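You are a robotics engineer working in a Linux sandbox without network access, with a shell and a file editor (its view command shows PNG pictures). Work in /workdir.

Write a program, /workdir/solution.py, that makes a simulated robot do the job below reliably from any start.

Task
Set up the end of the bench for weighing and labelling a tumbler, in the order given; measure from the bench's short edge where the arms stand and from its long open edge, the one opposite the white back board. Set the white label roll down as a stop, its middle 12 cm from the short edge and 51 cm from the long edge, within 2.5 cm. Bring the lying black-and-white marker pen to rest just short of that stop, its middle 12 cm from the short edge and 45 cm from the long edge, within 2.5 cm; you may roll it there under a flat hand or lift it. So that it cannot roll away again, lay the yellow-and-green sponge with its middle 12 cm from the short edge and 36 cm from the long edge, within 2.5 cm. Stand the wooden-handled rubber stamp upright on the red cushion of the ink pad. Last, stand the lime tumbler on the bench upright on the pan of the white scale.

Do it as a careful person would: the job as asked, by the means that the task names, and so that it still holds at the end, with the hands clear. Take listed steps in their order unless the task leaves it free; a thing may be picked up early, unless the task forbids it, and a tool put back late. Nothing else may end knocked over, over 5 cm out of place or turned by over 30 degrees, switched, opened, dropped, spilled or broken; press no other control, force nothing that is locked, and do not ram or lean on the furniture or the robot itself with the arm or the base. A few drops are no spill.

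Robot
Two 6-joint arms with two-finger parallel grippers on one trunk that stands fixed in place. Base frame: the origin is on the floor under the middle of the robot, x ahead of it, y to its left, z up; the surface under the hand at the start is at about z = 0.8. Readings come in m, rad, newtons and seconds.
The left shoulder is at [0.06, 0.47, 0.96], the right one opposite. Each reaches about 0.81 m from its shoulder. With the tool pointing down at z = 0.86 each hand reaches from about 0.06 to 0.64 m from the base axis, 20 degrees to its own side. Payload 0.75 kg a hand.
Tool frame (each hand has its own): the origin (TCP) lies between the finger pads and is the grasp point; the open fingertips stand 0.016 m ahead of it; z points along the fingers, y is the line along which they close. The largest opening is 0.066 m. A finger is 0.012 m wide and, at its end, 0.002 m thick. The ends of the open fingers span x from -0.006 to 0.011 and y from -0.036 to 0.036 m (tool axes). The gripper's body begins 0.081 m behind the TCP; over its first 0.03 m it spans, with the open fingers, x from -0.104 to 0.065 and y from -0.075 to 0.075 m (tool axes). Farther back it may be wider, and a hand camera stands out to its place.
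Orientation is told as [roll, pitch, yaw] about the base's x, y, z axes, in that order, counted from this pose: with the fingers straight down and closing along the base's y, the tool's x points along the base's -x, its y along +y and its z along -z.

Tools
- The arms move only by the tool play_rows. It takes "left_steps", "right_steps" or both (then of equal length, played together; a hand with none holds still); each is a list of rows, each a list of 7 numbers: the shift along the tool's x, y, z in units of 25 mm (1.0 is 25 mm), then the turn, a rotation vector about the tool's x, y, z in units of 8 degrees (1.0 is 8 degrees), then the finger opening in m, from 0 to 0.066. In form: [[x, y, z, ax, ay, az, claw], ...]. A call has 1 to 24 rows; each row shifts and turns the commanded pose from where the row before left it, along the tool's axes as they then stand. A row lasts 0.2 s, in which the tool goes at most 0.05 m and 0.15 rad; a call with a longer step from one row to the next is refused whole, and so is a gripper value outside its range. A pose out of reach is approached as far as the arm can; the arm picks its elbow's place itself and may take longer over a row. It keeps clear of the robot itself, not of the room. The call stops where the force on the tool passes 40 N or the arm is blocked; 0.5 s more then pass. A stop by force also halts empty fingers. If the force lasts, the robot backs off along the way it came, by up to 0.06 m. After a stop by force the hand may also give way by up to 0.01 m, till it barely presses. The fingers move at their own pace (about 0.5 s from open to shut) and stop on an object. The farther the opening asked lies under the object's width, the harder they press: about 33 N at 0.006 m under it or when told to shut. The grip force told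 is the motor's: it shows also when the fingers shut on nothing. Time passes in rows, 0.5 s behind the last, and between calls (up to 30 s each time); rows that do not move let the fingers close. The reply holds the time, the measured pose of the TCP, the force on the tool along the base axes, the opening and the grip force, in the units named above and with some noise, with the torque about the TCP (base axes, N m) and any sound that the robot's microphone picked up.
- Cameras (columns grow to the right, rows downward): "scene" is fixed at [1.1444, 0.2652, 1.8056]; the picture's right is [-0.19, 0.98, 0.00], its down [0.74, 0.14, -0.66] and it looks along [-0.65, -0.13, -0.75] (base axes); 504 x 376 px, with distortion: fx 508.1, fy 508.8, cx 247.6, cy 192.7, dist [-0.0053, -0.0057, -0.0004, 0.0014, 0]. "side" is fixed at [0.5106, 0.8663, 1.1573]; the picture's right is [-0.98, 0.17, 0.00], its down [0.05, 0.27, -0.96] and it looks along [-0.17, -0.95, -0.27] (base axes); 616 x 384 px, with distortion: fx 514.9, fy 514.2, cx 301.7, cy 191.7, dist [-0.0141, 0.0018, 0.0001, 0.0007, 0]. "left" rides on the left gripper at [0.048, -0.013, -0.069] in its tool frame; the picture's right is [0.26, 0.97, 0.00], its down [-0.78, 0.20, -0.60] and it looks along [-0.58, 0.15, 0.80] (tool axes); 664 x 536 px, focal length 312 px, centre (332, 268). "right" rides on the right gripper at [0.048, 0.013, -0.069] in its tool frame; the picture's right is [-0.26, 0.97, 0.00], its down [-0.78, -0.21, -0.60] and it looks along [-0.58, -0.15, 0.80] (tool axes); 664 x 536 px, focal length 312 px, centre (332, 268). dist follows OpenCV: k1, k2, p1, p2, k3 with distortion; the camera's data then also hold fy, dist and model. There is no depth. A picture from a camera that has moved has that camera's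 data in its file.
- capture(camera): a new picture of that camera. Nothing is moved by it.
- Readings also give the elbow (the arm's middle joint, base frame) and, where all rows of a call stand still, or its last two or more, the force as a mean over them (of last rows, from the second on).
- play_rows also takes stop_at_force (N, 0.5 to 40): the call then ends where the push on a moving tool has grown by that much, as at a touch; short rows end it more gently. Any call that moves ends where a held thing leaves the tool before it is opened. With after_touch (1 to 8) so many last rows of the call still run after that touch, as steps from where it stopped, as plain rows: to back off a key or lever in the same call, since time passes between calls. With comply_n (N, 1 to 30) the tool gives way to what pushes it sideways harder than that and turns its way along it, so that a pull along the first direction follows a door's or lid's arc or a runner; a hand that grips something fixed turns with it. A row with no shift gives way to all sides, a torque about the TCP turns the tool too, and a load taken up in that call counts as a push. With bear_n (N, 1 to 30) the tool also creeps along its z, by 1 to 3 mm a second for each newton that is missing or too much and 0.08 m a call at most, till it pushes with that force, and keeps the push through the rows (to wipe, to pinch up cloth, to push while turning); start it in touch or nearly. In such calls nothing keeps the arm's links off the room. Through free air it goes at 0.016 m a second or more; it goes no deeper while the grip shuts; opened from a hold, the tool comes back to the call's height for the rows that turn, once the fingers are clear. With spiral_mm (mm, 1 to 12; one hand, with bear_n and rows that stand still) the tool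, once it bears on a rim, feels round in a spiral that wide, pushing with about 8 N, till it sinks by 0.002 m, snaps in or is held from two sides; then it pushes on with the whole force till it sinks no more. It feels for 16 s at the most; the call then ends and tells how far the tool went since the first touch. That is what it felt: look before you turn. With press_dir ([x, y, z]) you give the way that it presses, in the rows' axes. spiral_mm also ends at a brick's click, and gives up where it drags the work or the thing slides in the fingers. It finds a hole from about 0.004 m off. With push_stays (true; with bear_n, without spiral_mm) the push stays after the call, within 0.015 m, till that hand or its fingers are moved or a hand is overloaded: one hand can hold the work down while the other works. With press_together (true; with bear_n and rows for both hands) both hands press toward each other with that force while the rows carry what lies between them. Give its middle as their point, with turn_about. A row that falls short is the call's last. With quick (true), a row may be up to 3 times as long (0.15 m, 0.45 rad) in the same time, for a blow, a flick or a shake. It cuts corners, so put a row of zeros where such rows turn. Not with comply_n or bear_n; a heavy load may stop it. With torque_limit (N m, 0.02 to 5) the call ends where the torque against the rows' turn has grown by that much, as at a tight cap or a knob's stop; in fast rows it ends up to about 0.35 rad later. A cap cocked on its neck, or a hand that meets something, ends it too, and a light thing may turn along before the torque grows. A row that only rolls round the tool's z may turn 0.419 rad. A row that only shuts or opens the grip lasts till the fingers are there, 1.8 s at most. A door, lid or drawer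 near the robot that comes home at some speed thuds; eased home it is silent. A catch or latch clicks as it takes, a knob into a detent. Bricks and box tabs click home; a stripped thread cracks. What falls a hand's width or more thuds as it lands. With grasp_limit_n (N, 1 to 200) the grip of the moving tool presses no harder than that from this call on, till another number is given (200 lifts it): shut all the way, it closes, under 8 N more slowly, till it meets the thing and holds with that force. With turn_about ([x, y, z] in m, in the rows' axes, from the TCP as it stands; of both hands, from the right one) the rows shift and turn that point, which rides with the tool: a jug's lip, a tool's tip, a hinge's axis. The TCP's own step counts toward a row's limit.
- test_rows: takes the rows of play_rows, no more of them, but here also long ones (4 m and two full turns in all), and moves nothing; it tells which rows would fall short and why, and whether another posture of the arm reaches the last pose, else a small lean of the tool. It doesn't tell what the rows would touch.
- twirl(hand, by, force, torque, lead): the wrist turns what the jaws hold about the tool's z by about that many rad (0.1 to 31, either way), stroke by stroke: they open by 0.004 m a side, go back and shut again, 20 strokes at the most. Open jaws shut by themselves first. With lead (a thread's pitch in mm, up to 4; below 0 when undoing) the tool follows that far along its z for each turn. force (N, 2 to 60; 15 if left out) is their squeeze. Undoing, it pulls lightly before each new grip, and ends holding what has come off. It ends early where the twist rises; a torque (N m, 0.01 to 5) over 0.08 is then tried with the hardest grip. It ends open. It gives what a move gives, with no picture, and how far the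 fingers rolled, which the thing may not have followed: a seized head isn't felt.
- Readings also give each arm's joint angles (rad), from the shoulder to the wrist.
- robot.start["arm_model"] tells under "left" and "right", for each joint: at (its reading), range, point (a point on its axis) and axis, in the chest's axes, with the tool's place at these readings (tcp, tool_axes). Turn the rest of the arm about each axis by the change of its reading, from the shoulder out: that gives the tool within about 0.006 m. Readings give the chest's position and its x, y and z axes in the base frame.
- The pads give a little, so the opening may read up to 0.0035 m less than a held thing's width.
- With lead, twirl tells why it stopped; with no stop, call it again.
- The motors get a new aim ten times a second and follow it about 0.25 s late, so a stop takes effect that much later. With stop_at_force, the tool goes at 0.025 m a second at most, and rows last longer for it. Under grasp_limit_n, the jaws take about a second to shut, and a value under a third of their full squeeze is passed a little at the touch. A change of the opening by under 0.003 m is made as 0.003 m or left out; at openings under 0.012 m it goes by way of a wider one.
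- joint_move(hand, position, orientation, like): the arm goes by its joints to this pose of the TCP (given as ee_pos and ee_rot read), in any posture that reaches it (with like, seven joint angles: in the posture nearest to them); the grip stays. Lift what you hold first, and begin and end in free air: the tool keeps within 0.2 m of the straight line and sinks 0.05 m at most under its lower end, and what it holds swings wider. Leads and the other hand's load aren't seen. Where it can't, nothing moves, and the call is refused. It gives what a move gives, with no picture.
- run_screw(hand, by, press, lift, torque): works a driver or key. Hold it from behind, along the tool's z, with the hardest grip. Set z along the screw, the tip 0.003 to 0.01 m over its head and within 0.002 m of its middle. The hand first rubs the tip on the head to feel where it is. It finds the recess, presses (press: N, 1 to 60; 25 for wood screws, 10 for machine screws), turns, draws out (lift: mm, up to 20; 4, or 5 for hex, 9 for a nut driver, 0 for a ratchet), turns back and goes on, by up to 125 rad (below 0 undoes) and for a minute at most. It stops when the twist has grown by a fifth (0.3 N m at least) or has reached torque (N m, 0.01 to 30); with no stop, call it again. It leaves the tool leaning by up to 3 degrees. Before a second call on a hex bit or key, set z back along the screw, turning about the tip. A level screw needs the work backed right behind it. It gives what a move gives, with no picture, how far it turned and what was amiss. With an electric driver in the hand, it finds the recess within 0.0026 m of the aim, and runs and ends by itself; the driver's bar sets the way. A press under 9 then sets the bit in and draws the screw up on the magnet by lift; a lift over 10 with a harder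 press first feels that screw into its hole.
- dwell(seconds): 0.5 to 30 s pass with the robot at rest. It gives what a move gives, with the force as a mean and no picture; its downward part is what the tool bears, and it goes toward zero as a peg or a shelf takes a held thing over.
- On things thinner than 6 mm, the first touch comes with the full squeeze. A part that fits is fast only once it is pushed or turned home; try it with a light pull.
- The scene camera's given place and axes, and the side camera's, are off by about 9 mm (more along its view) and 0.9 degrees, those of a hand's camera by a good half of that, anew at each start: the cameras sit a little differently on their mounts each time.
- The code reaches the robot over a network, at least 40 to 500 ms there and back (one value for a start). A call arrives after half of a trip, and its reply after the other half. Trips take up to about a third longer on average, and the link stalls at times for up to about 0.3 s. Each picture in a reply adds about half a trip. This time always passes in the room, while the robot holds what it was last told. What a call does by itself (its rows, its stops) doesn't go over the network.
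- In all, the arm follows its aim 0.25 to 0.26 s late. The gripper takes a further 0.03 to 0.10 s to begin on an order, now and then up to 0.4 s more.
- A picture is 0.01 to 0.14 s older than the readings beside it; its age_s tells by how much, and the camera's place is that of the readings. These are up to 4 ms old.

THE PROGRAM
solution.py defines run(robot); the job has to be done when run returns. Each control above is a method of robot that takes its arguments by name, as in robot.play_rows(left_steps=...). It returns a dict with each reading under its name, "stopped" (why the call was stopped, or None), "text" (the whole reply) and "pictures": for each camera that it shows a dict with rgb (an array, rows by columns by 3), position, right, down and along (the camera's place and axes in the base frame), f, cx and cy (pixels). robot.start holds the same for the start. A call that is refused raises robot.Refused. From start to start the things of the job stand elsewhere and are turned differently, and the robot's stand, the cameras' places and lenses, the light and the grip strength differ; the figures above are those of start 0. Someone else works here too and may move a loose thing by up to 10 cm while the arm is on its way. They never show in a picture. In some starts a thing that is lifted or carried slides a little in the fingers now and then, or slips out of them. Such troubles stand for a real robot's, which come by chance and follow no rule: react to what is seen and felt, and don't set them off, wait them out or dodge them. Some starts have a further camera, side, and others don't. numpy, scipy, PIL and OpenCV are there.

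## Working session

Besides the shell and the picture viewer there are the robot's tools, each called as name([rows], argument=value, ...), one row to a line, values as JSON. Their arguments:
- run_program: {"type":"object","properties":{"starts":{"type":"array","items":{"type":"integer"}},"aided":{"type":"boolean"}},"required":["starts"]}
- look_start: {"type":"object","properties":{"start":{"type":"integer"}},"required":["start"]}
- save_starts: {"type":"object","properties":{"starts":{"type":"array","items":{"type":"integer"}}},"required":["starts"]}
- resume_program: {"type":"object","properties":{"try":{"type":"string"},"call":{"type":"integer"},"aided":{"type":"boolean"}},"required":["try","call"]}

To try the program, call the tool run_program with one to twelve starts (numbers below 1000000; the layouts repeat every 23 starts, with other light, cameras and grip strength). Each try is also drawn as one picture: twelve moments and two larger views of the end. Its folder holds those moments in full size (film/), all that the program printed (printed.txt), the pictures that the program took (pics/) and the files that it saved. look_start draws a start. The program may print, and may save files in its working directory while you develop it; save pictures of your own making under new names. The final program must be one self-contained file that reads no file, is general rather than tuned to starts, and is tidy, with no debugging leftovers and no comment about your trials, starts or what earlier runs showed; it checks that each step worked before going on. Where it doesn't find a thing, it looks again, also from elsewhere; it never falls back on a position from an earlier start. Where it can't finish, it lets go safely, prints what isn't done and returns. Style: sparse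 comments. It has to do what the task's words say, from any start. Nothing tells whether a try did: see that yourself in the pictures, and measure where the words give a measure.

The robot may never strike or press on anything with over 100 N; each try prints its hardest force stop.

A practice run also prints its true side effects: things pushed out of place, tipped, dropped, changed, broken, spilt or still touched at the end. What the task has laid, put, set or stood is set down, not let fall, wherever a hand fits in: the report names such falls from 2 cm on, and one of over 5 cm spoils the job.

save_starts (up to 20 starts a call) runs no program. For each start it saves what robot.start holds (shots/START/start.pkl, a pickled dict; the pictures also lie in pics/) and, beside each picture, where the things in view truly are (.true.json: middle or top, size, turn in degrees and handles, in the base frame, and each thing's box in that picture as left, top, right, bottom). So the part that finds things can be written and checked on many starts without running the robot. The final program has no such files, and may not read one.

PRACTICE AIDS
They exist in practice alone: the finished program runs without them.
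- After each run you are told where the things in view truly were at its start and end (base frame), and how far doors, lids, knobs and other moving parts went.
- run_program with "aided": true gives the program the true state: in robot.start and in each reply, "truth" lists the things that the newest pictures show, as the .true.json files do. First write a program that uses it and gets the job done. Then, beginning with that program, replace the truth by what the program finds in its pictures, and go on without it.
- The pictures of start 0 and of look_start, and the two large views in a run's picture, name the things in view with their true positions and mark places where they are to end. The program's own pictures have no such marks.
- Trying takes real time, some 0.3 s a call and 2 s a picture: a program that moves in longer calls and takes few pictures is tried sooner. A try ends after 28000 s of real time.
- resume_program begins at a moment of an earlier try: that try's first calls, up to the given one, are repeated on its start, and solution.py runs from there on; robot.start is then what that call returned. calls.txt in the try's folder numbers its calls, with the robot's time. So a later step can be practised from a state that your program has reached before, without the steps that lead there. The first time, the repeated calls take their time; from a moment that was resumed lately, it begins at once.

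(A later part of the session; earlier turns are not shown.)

```bash
cd /workdir && cat src/g_job.py src/e_plan.py
```

```text
# ---------------------------------------------------------------- the job

STEPS = {"roll": "set the label roll down as a stop", "pen": "bring the pen to rest short of it", "sponge": "lay the sponge before the pen",
         "stamp": "stand the stamp on the ink pad's cushion", "tumbler": "stand the tumbler on the scale"}
ORDER = tuple(STEPS)
FROM_SHORT_EDGE = 0.12
FROM_LONG_EDGE = {"roll": 0.51, "pen": 0.45, "sponge": 0.36}
SUPPORT = {"stamp": ("pad", (0, 0, 0.014)), "tumbler": ("scale", (0, -0.018, 0.018))}
PARKS = {"left": np.array([[0.33, 0.42, 1.15, rad(-75), 0, 0], [0.26, 0.52, 1.0, rad(-70), 0, 0]]),
         "right": np.array([[0.3, -0.42, 1.15, rad(75), 0, 0]])}
# Hand, point on the bench and direction of view, for a search of the whole work area.
SWEEP = [("right", 0.62, -0.05, 25), ("right", 0.6, -0.28, 0), ("right", 0.38, -0.28, 0), ("right", 0.42, -0.05, 45),
         ("left", 0.62, 0.08, -30), ("left", 0.6, 0.28, 0), ("left", 0.38, 0.22, 0), ("left", 0.42, 0.0, -45)]
OTHER = {"left": "right", "right": "left"}


class Hold:
    """How a thing is taken: its width there, the height of the pinch, the openings, and the choices left to the planner."""

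    def __init__(self, width, height, wide, pitches, rolls=(0,), along=(0,), square=False, soft=False, leg=np.inf):
        self.width, self.height, self.wide, self.square, self.soft, self.leg = width, height, wide, square, soft, leg
        self.pitches, self.rolls, self.along = rad(pitches), rad(rolls), along
        self.loose, self.shut = min(width + 0.012, OPEN), width - 0.021 if soft else 0.0

    def leaving(self, q):
        return np.array([q, q, *(rocking(q) if self.soft else (backed(q, d) for d in (0.03, 0.06, 0.09)))])

    def holds(self, opening, squeeze):
        return squeeze > 1.5 if self.soft else squeeze > 10 and -0.006 < opening - self.width < 0.003


HOLDS = {"roll": Hold(0.058, 0.025, OPEN, (0, 10, 20, 30, 35, 40, -30, -38), leg=0.1),
         "pen": Hold(0.018, 0.009, 0.036, (0, 12, 24, 34), (0, -8, 8, -16, 16), (0, -0.015, 0.015), square=True),
         "sponge": Hold(0.066, 0.019, OPEN, (0, 10, 20, 30, 38), square=True, soft=True),
         "stamp": Hold(0.03, 0.0625, 0.056, (0, 12, 24, 36, 48)),
         "tumbler": Hold(0.056, 0.14, OPEN, (30, 40, 50, 58, 66, 74), leg=0.04)}


def tip_path(q, side, *steps):
    """Stances that lead one open fingertip outward and upward from where it is in q, rolled so that it is the lower one."""
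    tip = np.array([0.0085, side * OPEN / 2, TIP])
    out, origin = side * turned(q)[..., 1], q[..., :3] + turned(q) @ tip
    path = []
    for aside, above, roll in steps:
        step = q - [0, 0, 0, 0, side * rad(roll), 0]
        step[..., :3] = origin + aside * out + above * UP - turned(step) @ tip
        path.append(step)
    return path


def hooking(q, side):
    """Brings the open fingers round a thing as wide as they are: one goes down beside it and nudges it along, and the
    hand then rolls the other one down."""
    return np.array(tip_path(q, side, (0.005, 0.032, 12), (0.005, 0.015, 12), (-0.003, 0.015, 12), (-0.005, 0.014, 0), (-0.006, 0, 0)))


def rocking(q, roll=16):
    """Lifts the open fingers off a sponge and rolls them either way, which sheds it from a tip that it has caught on."""
    return [raised(q, 0.035), *tip_path(q, 1, (0, 0.035, roll)), *tip_path(q, -1, (0, 0.035, roll))]


class Plan:
    """One thing's move: the hand, the thing's pose in it, and where it is set down (from its goal, or aside on the bench)."""

    def __init__(self, name, hand, grip, place, aside, layout):
        self.name, self.hand, self.grip, self.place, self.aside, self.layout = name, hand, grip, place, aside, layout
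        self.hold = HOLDS[name]


class Planner:
    def __init__(self, world):
        self.world, self.failed = world, []

    def target(self, name, aside=False):
        bench = self.world.pose["bench"]
        if aside or name not in SUPPORT:
            return Pose(bench([0, 0, 0] if aside else [FROM_SHORT_EDGE, -FROM_LONG_EDGE[name], 0]), rot_z(bench.yaw))
        support, place = SUPPORT[name]
        return Pose(self.world.pose[support](place), rot_z(self.world.pose[support].yaw))

    def goal(self, plan):
        return self.target(plan.name, plan.aside) * plan.place

    def in_place(self, name, tolerance):
        if not set(involved(name)) <= self.world.sure:
            return False
        there = self.target(name).inv() * self.world.pose[name]
        if name == "stamp":
            return (np.abs(there(SKIN[name])[:, :2]) < np.add((0.035, 0.017), tolerance)).all()
        return norm(there.p[:2]) < tolerance + (0.025 if name == "tumbler" else 0)

    def places(self, name):
        """The offsets and turns with which a thing may be set down at its goal, with their costs."""
        leeway = {"pen": (0, -7, 7, -14, 14), "sponge": (0, -12, 12, -24, 24, -36, 36), "stamp": (0, -10, 10, -20, 20)}.get(name)
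        turns = [(rad(a + b), (a / 18) ** 2) for a in leeway for b in (0, 180)] if leeway else [(rad(a), 0) for a in range(0, 360, 20)]
        step = {"tumbler": 0.022, "stamp": 0}.get(name, 0.007)
        offsets = np.vstack([np.zeros(3), disc(step, 0, 8)]) if step else np.zeros((1, 3))
        room = Room(self.world, "left", involved(name))
        for turn, cost in turns:
            for offset in offsets:
                gap = distance(room.prisms, (self.target(name) * Pose(offset, rot_z(turn)))(SKIN[name])).min()
                if gap > 0.003:
                    yield Pose(offset, rot_z(turn)), cost + 0.8 * offset.any() + 4 * shortfall(gap, 0.015)

    def spare_places(self, name):
        """Free places on the bench, away from where the thing is and from the goals, and near the middle of both arms."""
        world, bench = self.world, self.target(name, True)
        prisms = Room(world, "left").prisms + [p for n in FROM_LONG_EDGE for p in prisms_of(n, self.target(n))]
        spots = grid(np.arange(0.07, 0.4, 0.02), np.arange(-0.64, -0.06, 0.02), 0)
        points = bench(spots)
        gap = distance(prisms, points) - norm(SKIN[name][:, :2]).max()
        costs = 5 * shortfall(gap, 0.13 if name == "tumbler" else 0.07) + 2 * norm(points - world.pose[name].p) + 3 * norm(points - [0.42, 0, TOP])
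        for k in [k for k in np.argsort(costs) if gap[k] > 0.012][:36:3]:
            for turn in rad(np.arange(0, 360, 20)):
                yield Pose(spots[k], rot_z(turn)), costs[k]

    def takes(self, name):
        """The stances in which a thing may be taken, with their costs."""
        hold, pose = HOLDS[name], self.world.pose[name]
        yaws = pose.yaw + rad([0, 180] if hold.square else np.arange(0, 360, 15))
        yaw, roll, pitch, along = (a.ravel() for a in np.meshgrid(yaws, hold.rolls, hold.pitches, hold.along))
        q = np.c_[pose(np.c_[along, 0 * along, 0 * along + hold.height]), yaw, roll, pitch]
        R = turned(q)
        q[:, :3] -= R @ PINCH
        tips = np.vstack([finger_cut(side, hold.wide, 0) for side in (-1, 1)])
        q[:, 2] = np.maximum(q[:, 2], pose.p[2] + 0.0015 - (R[:, 2] @ tips.T).min(1))
        return q, (roll / rad(13)) ** 2 + (along / 0.02) ** 2 + 0.6 * np.abs(pitch - hold.pitches[0]) / rad(30)

    def hook(self, hand, name, q):
        """The cost and the path of the better way to hook a thing."""
        room = Room(self.world, hand, (name,))
        paths = [hooking(q, side) for side in (-1, 1)]
        return min(((room.strain(np.vstack([backed(p[0], 0.05), p]), OPEN).mean(), p) for p in paths), key=lambda o: o[0])

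    def choose(self, name, aside=False):
        """The best way to take a thing and set it down: its cost and its plan (None if there is none)."""
        hold, pose, target = HOLDS[name], self.world.pose[name], self.target(name, aside)
        takes, costs = self.takes(name)
        places = list(self.spare_places(name) if aside else self.places(name))
        if not places:
            return np.inf, None
        goals, goal_cost = [target * place for place, _ in places], np.array([cost for _, cost in places])
        swing = np.array([goal.yaw - pose.yaw for goal in goals])
        options = []
        for hand in HANDS:
            room = Room(self.world, hand, (name,))
            around = prisms_of(name, pose)
            taking = costs + np.mean([room.strain(backed(takes, d), hold.wide, around=around) for d in (0, 0, 0.03, 0.06, 0.1)], 0) * 2
            if hold.soft:
                taking += [self.hook(hand, name, q)[0] for q in takes]
            for q in (q for h, q in self.failed if h == hand):
                taking += 3 * ((norm(takes[:, :3] - q[:3]) < 0.025) & (np.abs(wrap(takes[:, 3] - q[3])) < rad(25))) * (1 + (np.abs(takes[:, 5] - q[5]) < 0.1))
            good = np.flatnonzero(np.isfinite(taking))
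            if not len(good):
                continue
            sets = np.repeat(takes[good, None], len(goals), 1)
            sets[..., :3] = np.einsum("gij,kj->kgi", np.array([rot_z(a) for a in swing]), takes[good, :3] - pose.p) + [g.p for g in goals]
            sets[..., 3] += swing
            sets = unwound(sets, hand)
            spare = room.spare(sets)
            rough = taking[good, None] + goal_cost + 0.35 * np.abs(sets[..., 3] - unwound(takes[good], hand)[:, None, 3])
            order = np.argsort(np.where(spare > 0, rough + 3 * shortfall(spare, 0.35), np.inf).ravel())[:min((spare > 0).sum(), 2500)]
            k, g = np.unravel_index(order, rough.shape)
            total = rough[k, g] + np.mean([room.strain(q, hold.loose) for q in hold.leaving(sets[k, g])], 0) * 2
            options += [(total[i], hand, good[k[i]], g[i], sets[k[i], g[i]]) for i in np.flatnonzero(np.isfinite(total))]
        best, tried = (np.inf, None), []
        for cost, hand, k, g, q in sorted(options, key=lambda o: o[0]):
            key = np.r_[hand == "left", takes[k, 3] * 2, takes[k, 5] * 8, q[3] * 2, q[:2] * 20]
            if any(np.abs(key - other).max() < 0.9 for other in tried):
                continue
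            if cost + 0.5 > best[0] or len(tried) >= (12 if best[1] is None else 4):
                break
            tried.append(key)
            plan = Plan(name, hand, pose_of(takes[k]).inv() * pose, places[g][0], aside, self.world.known())
            _, way = self.carry_route(plan, raised(unwound(takes[k], hand), lift(pose)))
            best = min(best, (cost + way, plan), key=lambda b: b[0])
            note("   option", name, hand, np.degrees(unwound(takes[k], hand)[3:]).round(), np.degrees(q[3]).round(), places[g][0].p, cost, way)
        return best

    def next_move(self, name):
        """Brings the thing to its goal if there is room; else sets aside what is in the way, or the thing itself."""
        world = self.world
        cost, plan = self.choose(name)
        for other in ORDER[ORDER.index(name) + 1:] if cost > 10 else ():
            if other in world.known():
                world.lost.add(other)
                freer = self.choose(name)[0]
                world.lost.discard(other)
                if freer + 6 < cost:
                    extra, clearing = self.choose(other, True)
                    if freer + extra + 3 < cost:
                        cost, plan = freer + extra + 3, clearing
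        return plan or self.choose(name, True)[1]

    def setting(self, plan):
        return stance_of(self.goal(plan) * plan.grip.inv(), plan.hand)

    def taking(self, plan):
        return stance_of(self.world.pose[plan.name] * plan.grip.inv(), plan.hand)

    def carry_route(self, plan, start):
        end = raised(self.setting(plan), lift(self.goal(plan)))
        return Room(self.world, plan.hand, (plan.name,)).route(start, end, plan.hold.width, plan.grip(SKIN[plan.name]))

    def approach(self, plan):
        """The stances from just clear of the thing to round it."""
        q = self.taking(plan)
        return self.hook(plan.hand, plan.name, q)[1] if plan.hold.soft else np.array([backed(q, standoff(plan)), q])

    def fit(self, plan):
        """The cost of setting the held thing down as planned; inf if there is no room for it or for the hand."""
        q, goal = self.setting(plan), self.goal(plan)
        room = Room(self.world, plan.hand, (plan.name,) if plan.aside else involved(plan.name))
        if distance(room.prisms, goal(SKIN[plan.name])).min() < 0.001 or not self.world.on_bench(goal.p, 0.03):
            return np.inf
        return Room(self.world, plan.hand, (plan.name,)).strain(plan.hold.leaving(q), plan.hold.loose).mean()

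    def refuge(self, plan, pose):
        """The plan that sets the held thing down at the nearest place where it can stand, which may be its goal."""
        bench = self.target(plan.name, True)
        offsets = np.vstack([np.zeros(3)] + [disc(r, 0, 12) for r in (0.015, 0.03, 0.05, 0.075, 0.1, 0.13, 0.17)])
        places = [bench.inv() * Pose([*(pose.p + offset)[:2], TOP], upright(pose.R)) for offset in offsets]
        plans = [Plan(plan.name, plan.hand, plan.grip, place, True, plan.layout) for place in places] + [plan]
        costs = [0.01 * self.fit(p) + norm((self.goal(p).p - pose.p)[:2]) - 0.04 * (not p.aside) for p in plans]
        return plans[int(np.argmin(costs))]

    def outdated(self, plan):
        moves = (plan.layout[name].to(pose) if name in plan.layout else np.ones(6) for name, pose in self.world.known().items())
        return any(norm(move[:2]) > 0.02 or abs(move[5]) > rad(20) for move in moves)


def parking(hand, pictures):
    """The resting stance in which the arm hides least of the bench from the fixed cameras."""
    q, hidden = PARKS[hand], 0
    elbow, wrist = posture(hand, q[:, :3], turned(q))[:2]
    links = np.concatenate([np.linspace(elbow, wrist, 6), np.linspace(wrist, q[:, :3], 5)])
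    for camera, weight in (("scene", 1), ("side", 0.4)):
        if camera in pictures:
            rays = np.linspace(pictures[camera]["position"], grid(np.linspace(0.3, 0.7, 5), np.linspace(-0.4, 0.2, 7), TOP), 30)
            hidden += weight * (norm(links[:, :, None, None] - rays).min((0, 2)) < 0.075).mean(1)
    return q[np.argmin(hidden + 0.05 * np.arange(len(q)))]


def involved(name):
    return (name, SUPPORT[name][0]) if name in SUPPORT else (name,)


def lift(pose):
    return max(TOP + 0.028 - pose.p[2], 0.018)


def standoff(plan):
    """How far back along the fingers their tips are clear of the thing."""
    backs = np.arange(0.02, 0.15, 0.005)
    tips = plan.grip.inv()(np.c_[0 * backs, 0 * backs, TIP - backs])
    return backs[np.argmax(distance(prisms_of(plan.name, Pose()), tips) > 0.011)]


# ---------------------------------------------------------------- planning
# A stance of the hand is [x, y, z, yaw, roll, pitch]: the TCP, and the turns away from pointing straight down.

def turned(q):
    q = np.asarray(q, float)
    R = Rotation.from_euler("ZXY", q[..., 3:].reshape(-1, 3) * [1, 1, -1]).as_matrix() @ TOOL_DOWN
    return R.reshape(q.shape[:-1] + (3, 3))


def pose_of(q):
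    return Pose(q[:3], turned(q))


def unwound(q, hand):
    """The same stances, with the yaw counted from the direction in which the arm points."""
    q = np.array(q, float)
    heading = np.arctan2(q[..., 1] - shoulder(hand)[1], q[..., 0] - shoulder(hand)[0])
    q[..., 3] = heading + wrap(q[..., 3] - heading)
    return q


def stance_of(pose, hand):
    return unwound(np.r_[pose.p, Rotation.from_matrix(pose.R @ TOOL_DOWN).as_euler("ZXY") * [1, 1, -1]], hand)


def backed(q, distance):
    q = np.array(q, float)
    q[..., :3] -= distance * turned(q)[..., 2]
    return q


def raised(q, height):
    return q + np.r_[0, 0, height, 0, 0, 0]


def posture(hand, p, R):
    """Solves the arm for TCP poses. Returns elbow, wrist, the three wrist angles and how far the joints are from their limits."""
    wrist = p - 0.1997 * R[..., 2]
    arm = wrist - shoulder(hand)
    out, length = norm(arm[..., :2]), norm(arm)
    flat = arm * [1, 1, 0] / out[..., None]
    lift = np.arctan2(arm[..., 2], out) + np.arccos(np.clip((length ** 2 + 0.306 ** 2 - 0.3 ** 2) / (0.612 * length), -1, 1))
    elbow = shoulder(hand) + 0.306 * (np.cos(lift)[..., None] * flat + np.sin(lift)[..., None] * UP)
    ex, ey = (wrist - elbow) / norm(wrist - elbow)[..., None], np.cross(UP, flat)
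    ez = np.cross(ex, ey)
    tx, ty, tz = ((e * R[..., 2]).sum(-1) for e in (ex, ey, ez))
    twist, bend = np.arctan2(ty, -tz), np.arccos(tx.clip(-1, 1))
    hinge = np.cos(twist)[..., None] * ey + np.sin(twist)[..., None] * ez
    spin = np.arctan2((hinge * R[..., 0]).sum(-1), (hinge * R[..., 1]).sum(-1))
    spare = np.minimum.reduce([(0.582 - length) * 9, (length - 0.17) * 4, lift - 0.17, 2.16 - bend, bend - 0.2,
                               2.0 - np.abs(twist), 2.6 - np.abs(spin)])
    return elbow, wrist, np.stack([twist, bend, spin], -1), spare


def shell(x, y, z):
    xs, ys = (np.linspace(a, b, int(np.ceil((b - a) / 0.022)) + 1) for a, b in (x, y))
    face = grid(xs, ys, z[0])
    edge = face[np.isin(face[:, 0], x) | np.isin(face[:, 1], y)]
    return np.vstack([face, edge[::2] + [0, 0, z[1] - z[0]]])


HAND_BODY = np.vstack([shell((-0.035, 0.03), (-0.075, 0.075), (-0.081, -0.12)), shell((-0.108, -0.05), (-0.028, 0.028), (-0.088, -0.15)),
                       shell((0.045, 0.065), (-0.025, 0.025), (-0.062, -0.11))])
# Upright prisms: centre x, y, half sizes, corner radius, height. The pad's lid may lie on either side.
PRISMS = {"roll": [(0, 0, 0.029, 0.029, 0.029, 0.044)], "pen": [(0, 0, 0.068, 0.01, 0.005, 0.019)],
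          "sponge": [(0, 0, 0.048, 0.033, 0.005, 0.032)], "pad": [(0, 0, 0.055, 0.108, 0.003, 0.016)],
          "stamp": [(0, 0, 0.031, 0.016, 0.003, 0.017), (0, 0, 0.015, 0.015, 0.015, 0.078)],
          "tumbler": [(0, 0, 0.028, 0.028, 0.028, 0.2)], "scale": [(0, 0, 0.085, 0.11, 0.02, 0.02)]}
SKIN = {"roll": lathe((0.029, 0), (0.029, 0.044), n=10), "pen": grid(np.linspace(-0.068, 0.068, 7), (-0.009, 0.009), 0),
        "sponge": grid(np.linspace(-0.048, 0.048, 5), (-0.033, 0, 0.033), 0), "stamp": grid((-0.031, 0, 0.031), (-0.016, 0.016), 0),
        "tumbler": lathe((0.028, 0), (0.028, 0.07), (0.028, 0.2), n=10)}


def prisms_of(name, pose):
    return [(*pose([x, y, 0])[:2], pose.yaw, hx, hy, r, pose.p[2] + h) for x, y, hx, hy, r, h in PRISMS[name]]


def distance(prisms, points):
    x, y, z = np.ascontiguousarray(np.moveaxis(points, -1, 0), np.float32)
    least = np.full(x.shape, 1, np.float32)
    for cx, cy, yaw, hx, hy, r, top in np.float32(prisms):
        c, s, dx, dy = np.cos(yaw), np.sin(yaw), x - cx, y - cy
        u, v = np.abs(c * dx + s * dy) - (hx - r), np.abs(c * dy - s * dx) - (hy - r)
        side = np.sqrt(np.maximum(u, 0) ** 2 + np.maximum(v, 0) ** 2) + np.minimum(np.maximum(u, v), 0) - r
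        above = z - top
        gap = np.sqrt(np.maximum(side, 0) ** 2 + np.maximum(above, 0) ** 2) + np.minimum(np.maximum(side, above), 0)
        np.minimum(least, gap, out=least)
    return least


class Room:
    """What one hand has to keep clear of."""

    def __init__(self, world, hand, without=()):
        self.hand, self.error = hand, world.pose[hand]
        self.prisms = [(0, 0, 0, 0.19, 0.62, 0, 0.835), (0, 0, 0, 0.03, 0.03, 0.03, 2)]
        self.prisms += [(*shoulder(h)[:2], 0, 0.075, 0.075, 0.075, 1.0) for h in HANDS]
        self.prisms += [p for name, pose in world.known().items() if name not in without for p in prisms_of(name, pose)]
        if "bench" in world.pose:
            bench = world.pose["bench"]
            self.prisms.append((*bench([0.52, -BOARD_FROM_EDGE - 0.015, 0])[:2], bench.yaw, 0.5, 0.015, 0, TOP + 0.14))
            self.prisms.append((world.far + 0.3, 0, 0, 0.3, 1, 0, TOP + 0.4))

    def spare(self, q):
        return posture(self.hand, q[..., :3] - self.error.p, self.error.R.T @ turned(q))[3]

    def check(self, q, opening, load=None, around=()):
        """Clearances of fingers, arm and load, the lowest point of fingers and load, the joints' spare and the wrist angles.
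        The prisms in `around` are those of the thing that the fingers are about to enclose."""
        p, R = q[..., :3], turned(q)
        elbow, wrist, angles, spare = posture(self.hand, p - self.error.p, self.error.R.T @ R)

        def placed(local):
            return np.float32(local) @ np.float32(R.swapaxes(-1, -2)) + np.float32(p[..., None, :])

        fingers = placed(np.vstack([finger_cut(s, opening, b) for s in (-1, 1) for b in (0, 0.015, 0.03, 0.045, 0.065)]))
        body = placed(HAND_BODY)
        links = np.concatenate([placed([[0, 0, -0.14], [0, 0, -0.17]]),
                                wrist[..., None, :] + (elbow - wrist)[..., None, :] * np.linspace(0, 1, 8)[:, None]], -2)
        every = self.prisms + list(around)
        arm = np.minimum.reduce([distance(every, body).min(-1), distance(every, links).min(-1) - 0.042, body[..., 2].min(-1) - TOP])
        near, low = distance(self.prisms, fingers).min(-1), fingers[..., 2].min(-1) - TOP
        if load is not None:
            load = placed(load)
            near, low = np.minimum(near, distance(self.prisms, load).min(-1)), load[..., 2].min(-1) - TOP
        return near, arm, low, spare, angles

    def strain(self, q, opening, load=None, around=()):
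        """The cost of working in these stances; inf where the hand does not fit or reach."""
        cost = np.full(q.shape[:-1], np.inf)
        ok = self.spare(q) > 0
        if ok.any():
            near, arm, _, spare, angles = self.check(q[ok], opening, load, around)
            soft = 4 * shortfall(near, 0.012) + 4 * shortfall(arm, 0.035) + 1.5 * shortfall(spare, 0.35) + 0.1 * (angles[..., ::2] ** 2).sum(-1)
            cost[ok] = np.where((near > 0.0015) & (arm > 0.008), soft, np.inf)
        return cost

    def judge(self, q, opening, load):
        """The costs of several ways, and which of them are clear."""
        near, arm, low, spare, angles = self.check(q, opening, load)
        gap, metric = np.minimum(near, low), q * [1, 1, 1, 0.06, 0.15, 0.15]
        steps = norm(np.diff(metric, axis=1)) + 0.03 * norm(np.diff(angles, axis=1))
        pain = 3 * shortfall(gap, 0.05 if load is None else 0.028) + 3 * shortfall(arm, 0.055) + 2 * shortfall(spare, 0.2)
        if load is not None:
            below = (load @ turned(q).swapaxes(-1, -2) + q[..., None, :3]) * [1, 1, 0] + TOP * UP
            pain += np.maximum(low - 0.035, 0) / 0.008 + 1.5 * shortfall(distance(self.prisms, below).min(-1).clip(0), 0.015)
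        worst = np.minimum.reduce([gap, arm - 0.005, spare / 10 + 0.004])
        fault = np.maximum(np.minimum(0.006, worst[:, [0, -1]].min(1) - 0.002)[:, None] - worst, 0)
        cost = (steps + (0.01 + steps) * (pain[:, 1:] + pain[:, :-1]) / 2).sum(1)
        return cost + 300 * fault.sum(1) + 300 * (np.diff(metric, 2, axis=1) ** 2).sum((1, 2)), fault.max(1) < 0.001

    def route(self, start, end, opening, load=None):
        """A smooth, clear way between two stances (None if there is none), and its cost. A load is kept low, and
        beside things rather than over them."""
        inner = BSpline.design_matrix(np.linspace(0, 1, 28), np.r_[0, 0, 0, np.linspace(0, 1, 4), 1, 1, 1], 3).toarray()[:, 1:-1]
        line = np.linspace(start, end, 28)
        scale = np.array([0.07, 0.07, 0.07, 0.5, 0, 0.3] if load is None else [0.06, 0.06, 0.012, 0.5, 0, 0])
        rng = np.random.default_rng(0)

        def judge(bends):
            return self.judge(line + inner @ (bends * scale), opening, load)

        def fittest(bends):
            return bends[np.argsort(judge(bends)[0])[:5]]

        best = np.zeros((1, 4, 6))
        for size, count in ((1.3, 240), (0.6, 120), (0.3, 80)):
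            noise = (rng.normal(size=(count, 1, 6)) + 0.6 * rng.normal(size=(count, 4, 6))) * (rng.random((count, 1, 6)) < 0.7)
            best = fittest(np.concatenate([best, best[rng.integers(len(best), size=count)] + size * noise]))
        best, probes = best[0], np.eye(24).reshape(24, 4, 6)
        for reach in np.geomspace(0.15, 0.02, 14):
            slope = (judge(best + reach * probes)[0] - judge(best - reach * probes)[0]).reshape(4, 6)
            best = fittest(best - np.r_[0, np.geomspace(0.01, 1, 9)][:, None, None] * slope / (np.linalg.norm(slope) + 1e-9))[0]
        cost, clear = judge(best[None])
        return (line + inner @ (best * scale), cost[0]) if clear[0] else (None, np.inf)

    def viewpoint(self, point, yaw):
        """A stance from which the hand's camera sees a point ahead of the fingertips, looking about that way."""
        turn, pitch, far = (a.ravel() for a in np.meshgrid(rad(np.arange(-180, 180, 15)), rad([-10, 0, 12, 25, 40]), [0.38, 0.33, 0.28, 0.23]))
        q = np.c_[np.tile(point, (len(far), 1)), yaw + turn, 0 * far, pitch]
        q[:, :3] -= (turned(q) @ ([0.048, 0, -0.069] + far[:, None] * [-0.33, 0, 0.944])[..., None])[..., 0]
        cost = 2 * self.strain(q, OPEN) + np.abs(turn) + np.abs(pitch) + 8 * (0.38 - far)
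        ok = np.isfinite(cost)
        cost[ok] += 20 * shortfall(self.check(q[ok], OPEN)[0], 0.06) if ok.any() else 0
        return q[cost.argmin()] if ok.any() else None


def shortfall(value, wanted):
    return np.maximum(1 - value / wanted, 0) ** 2
```

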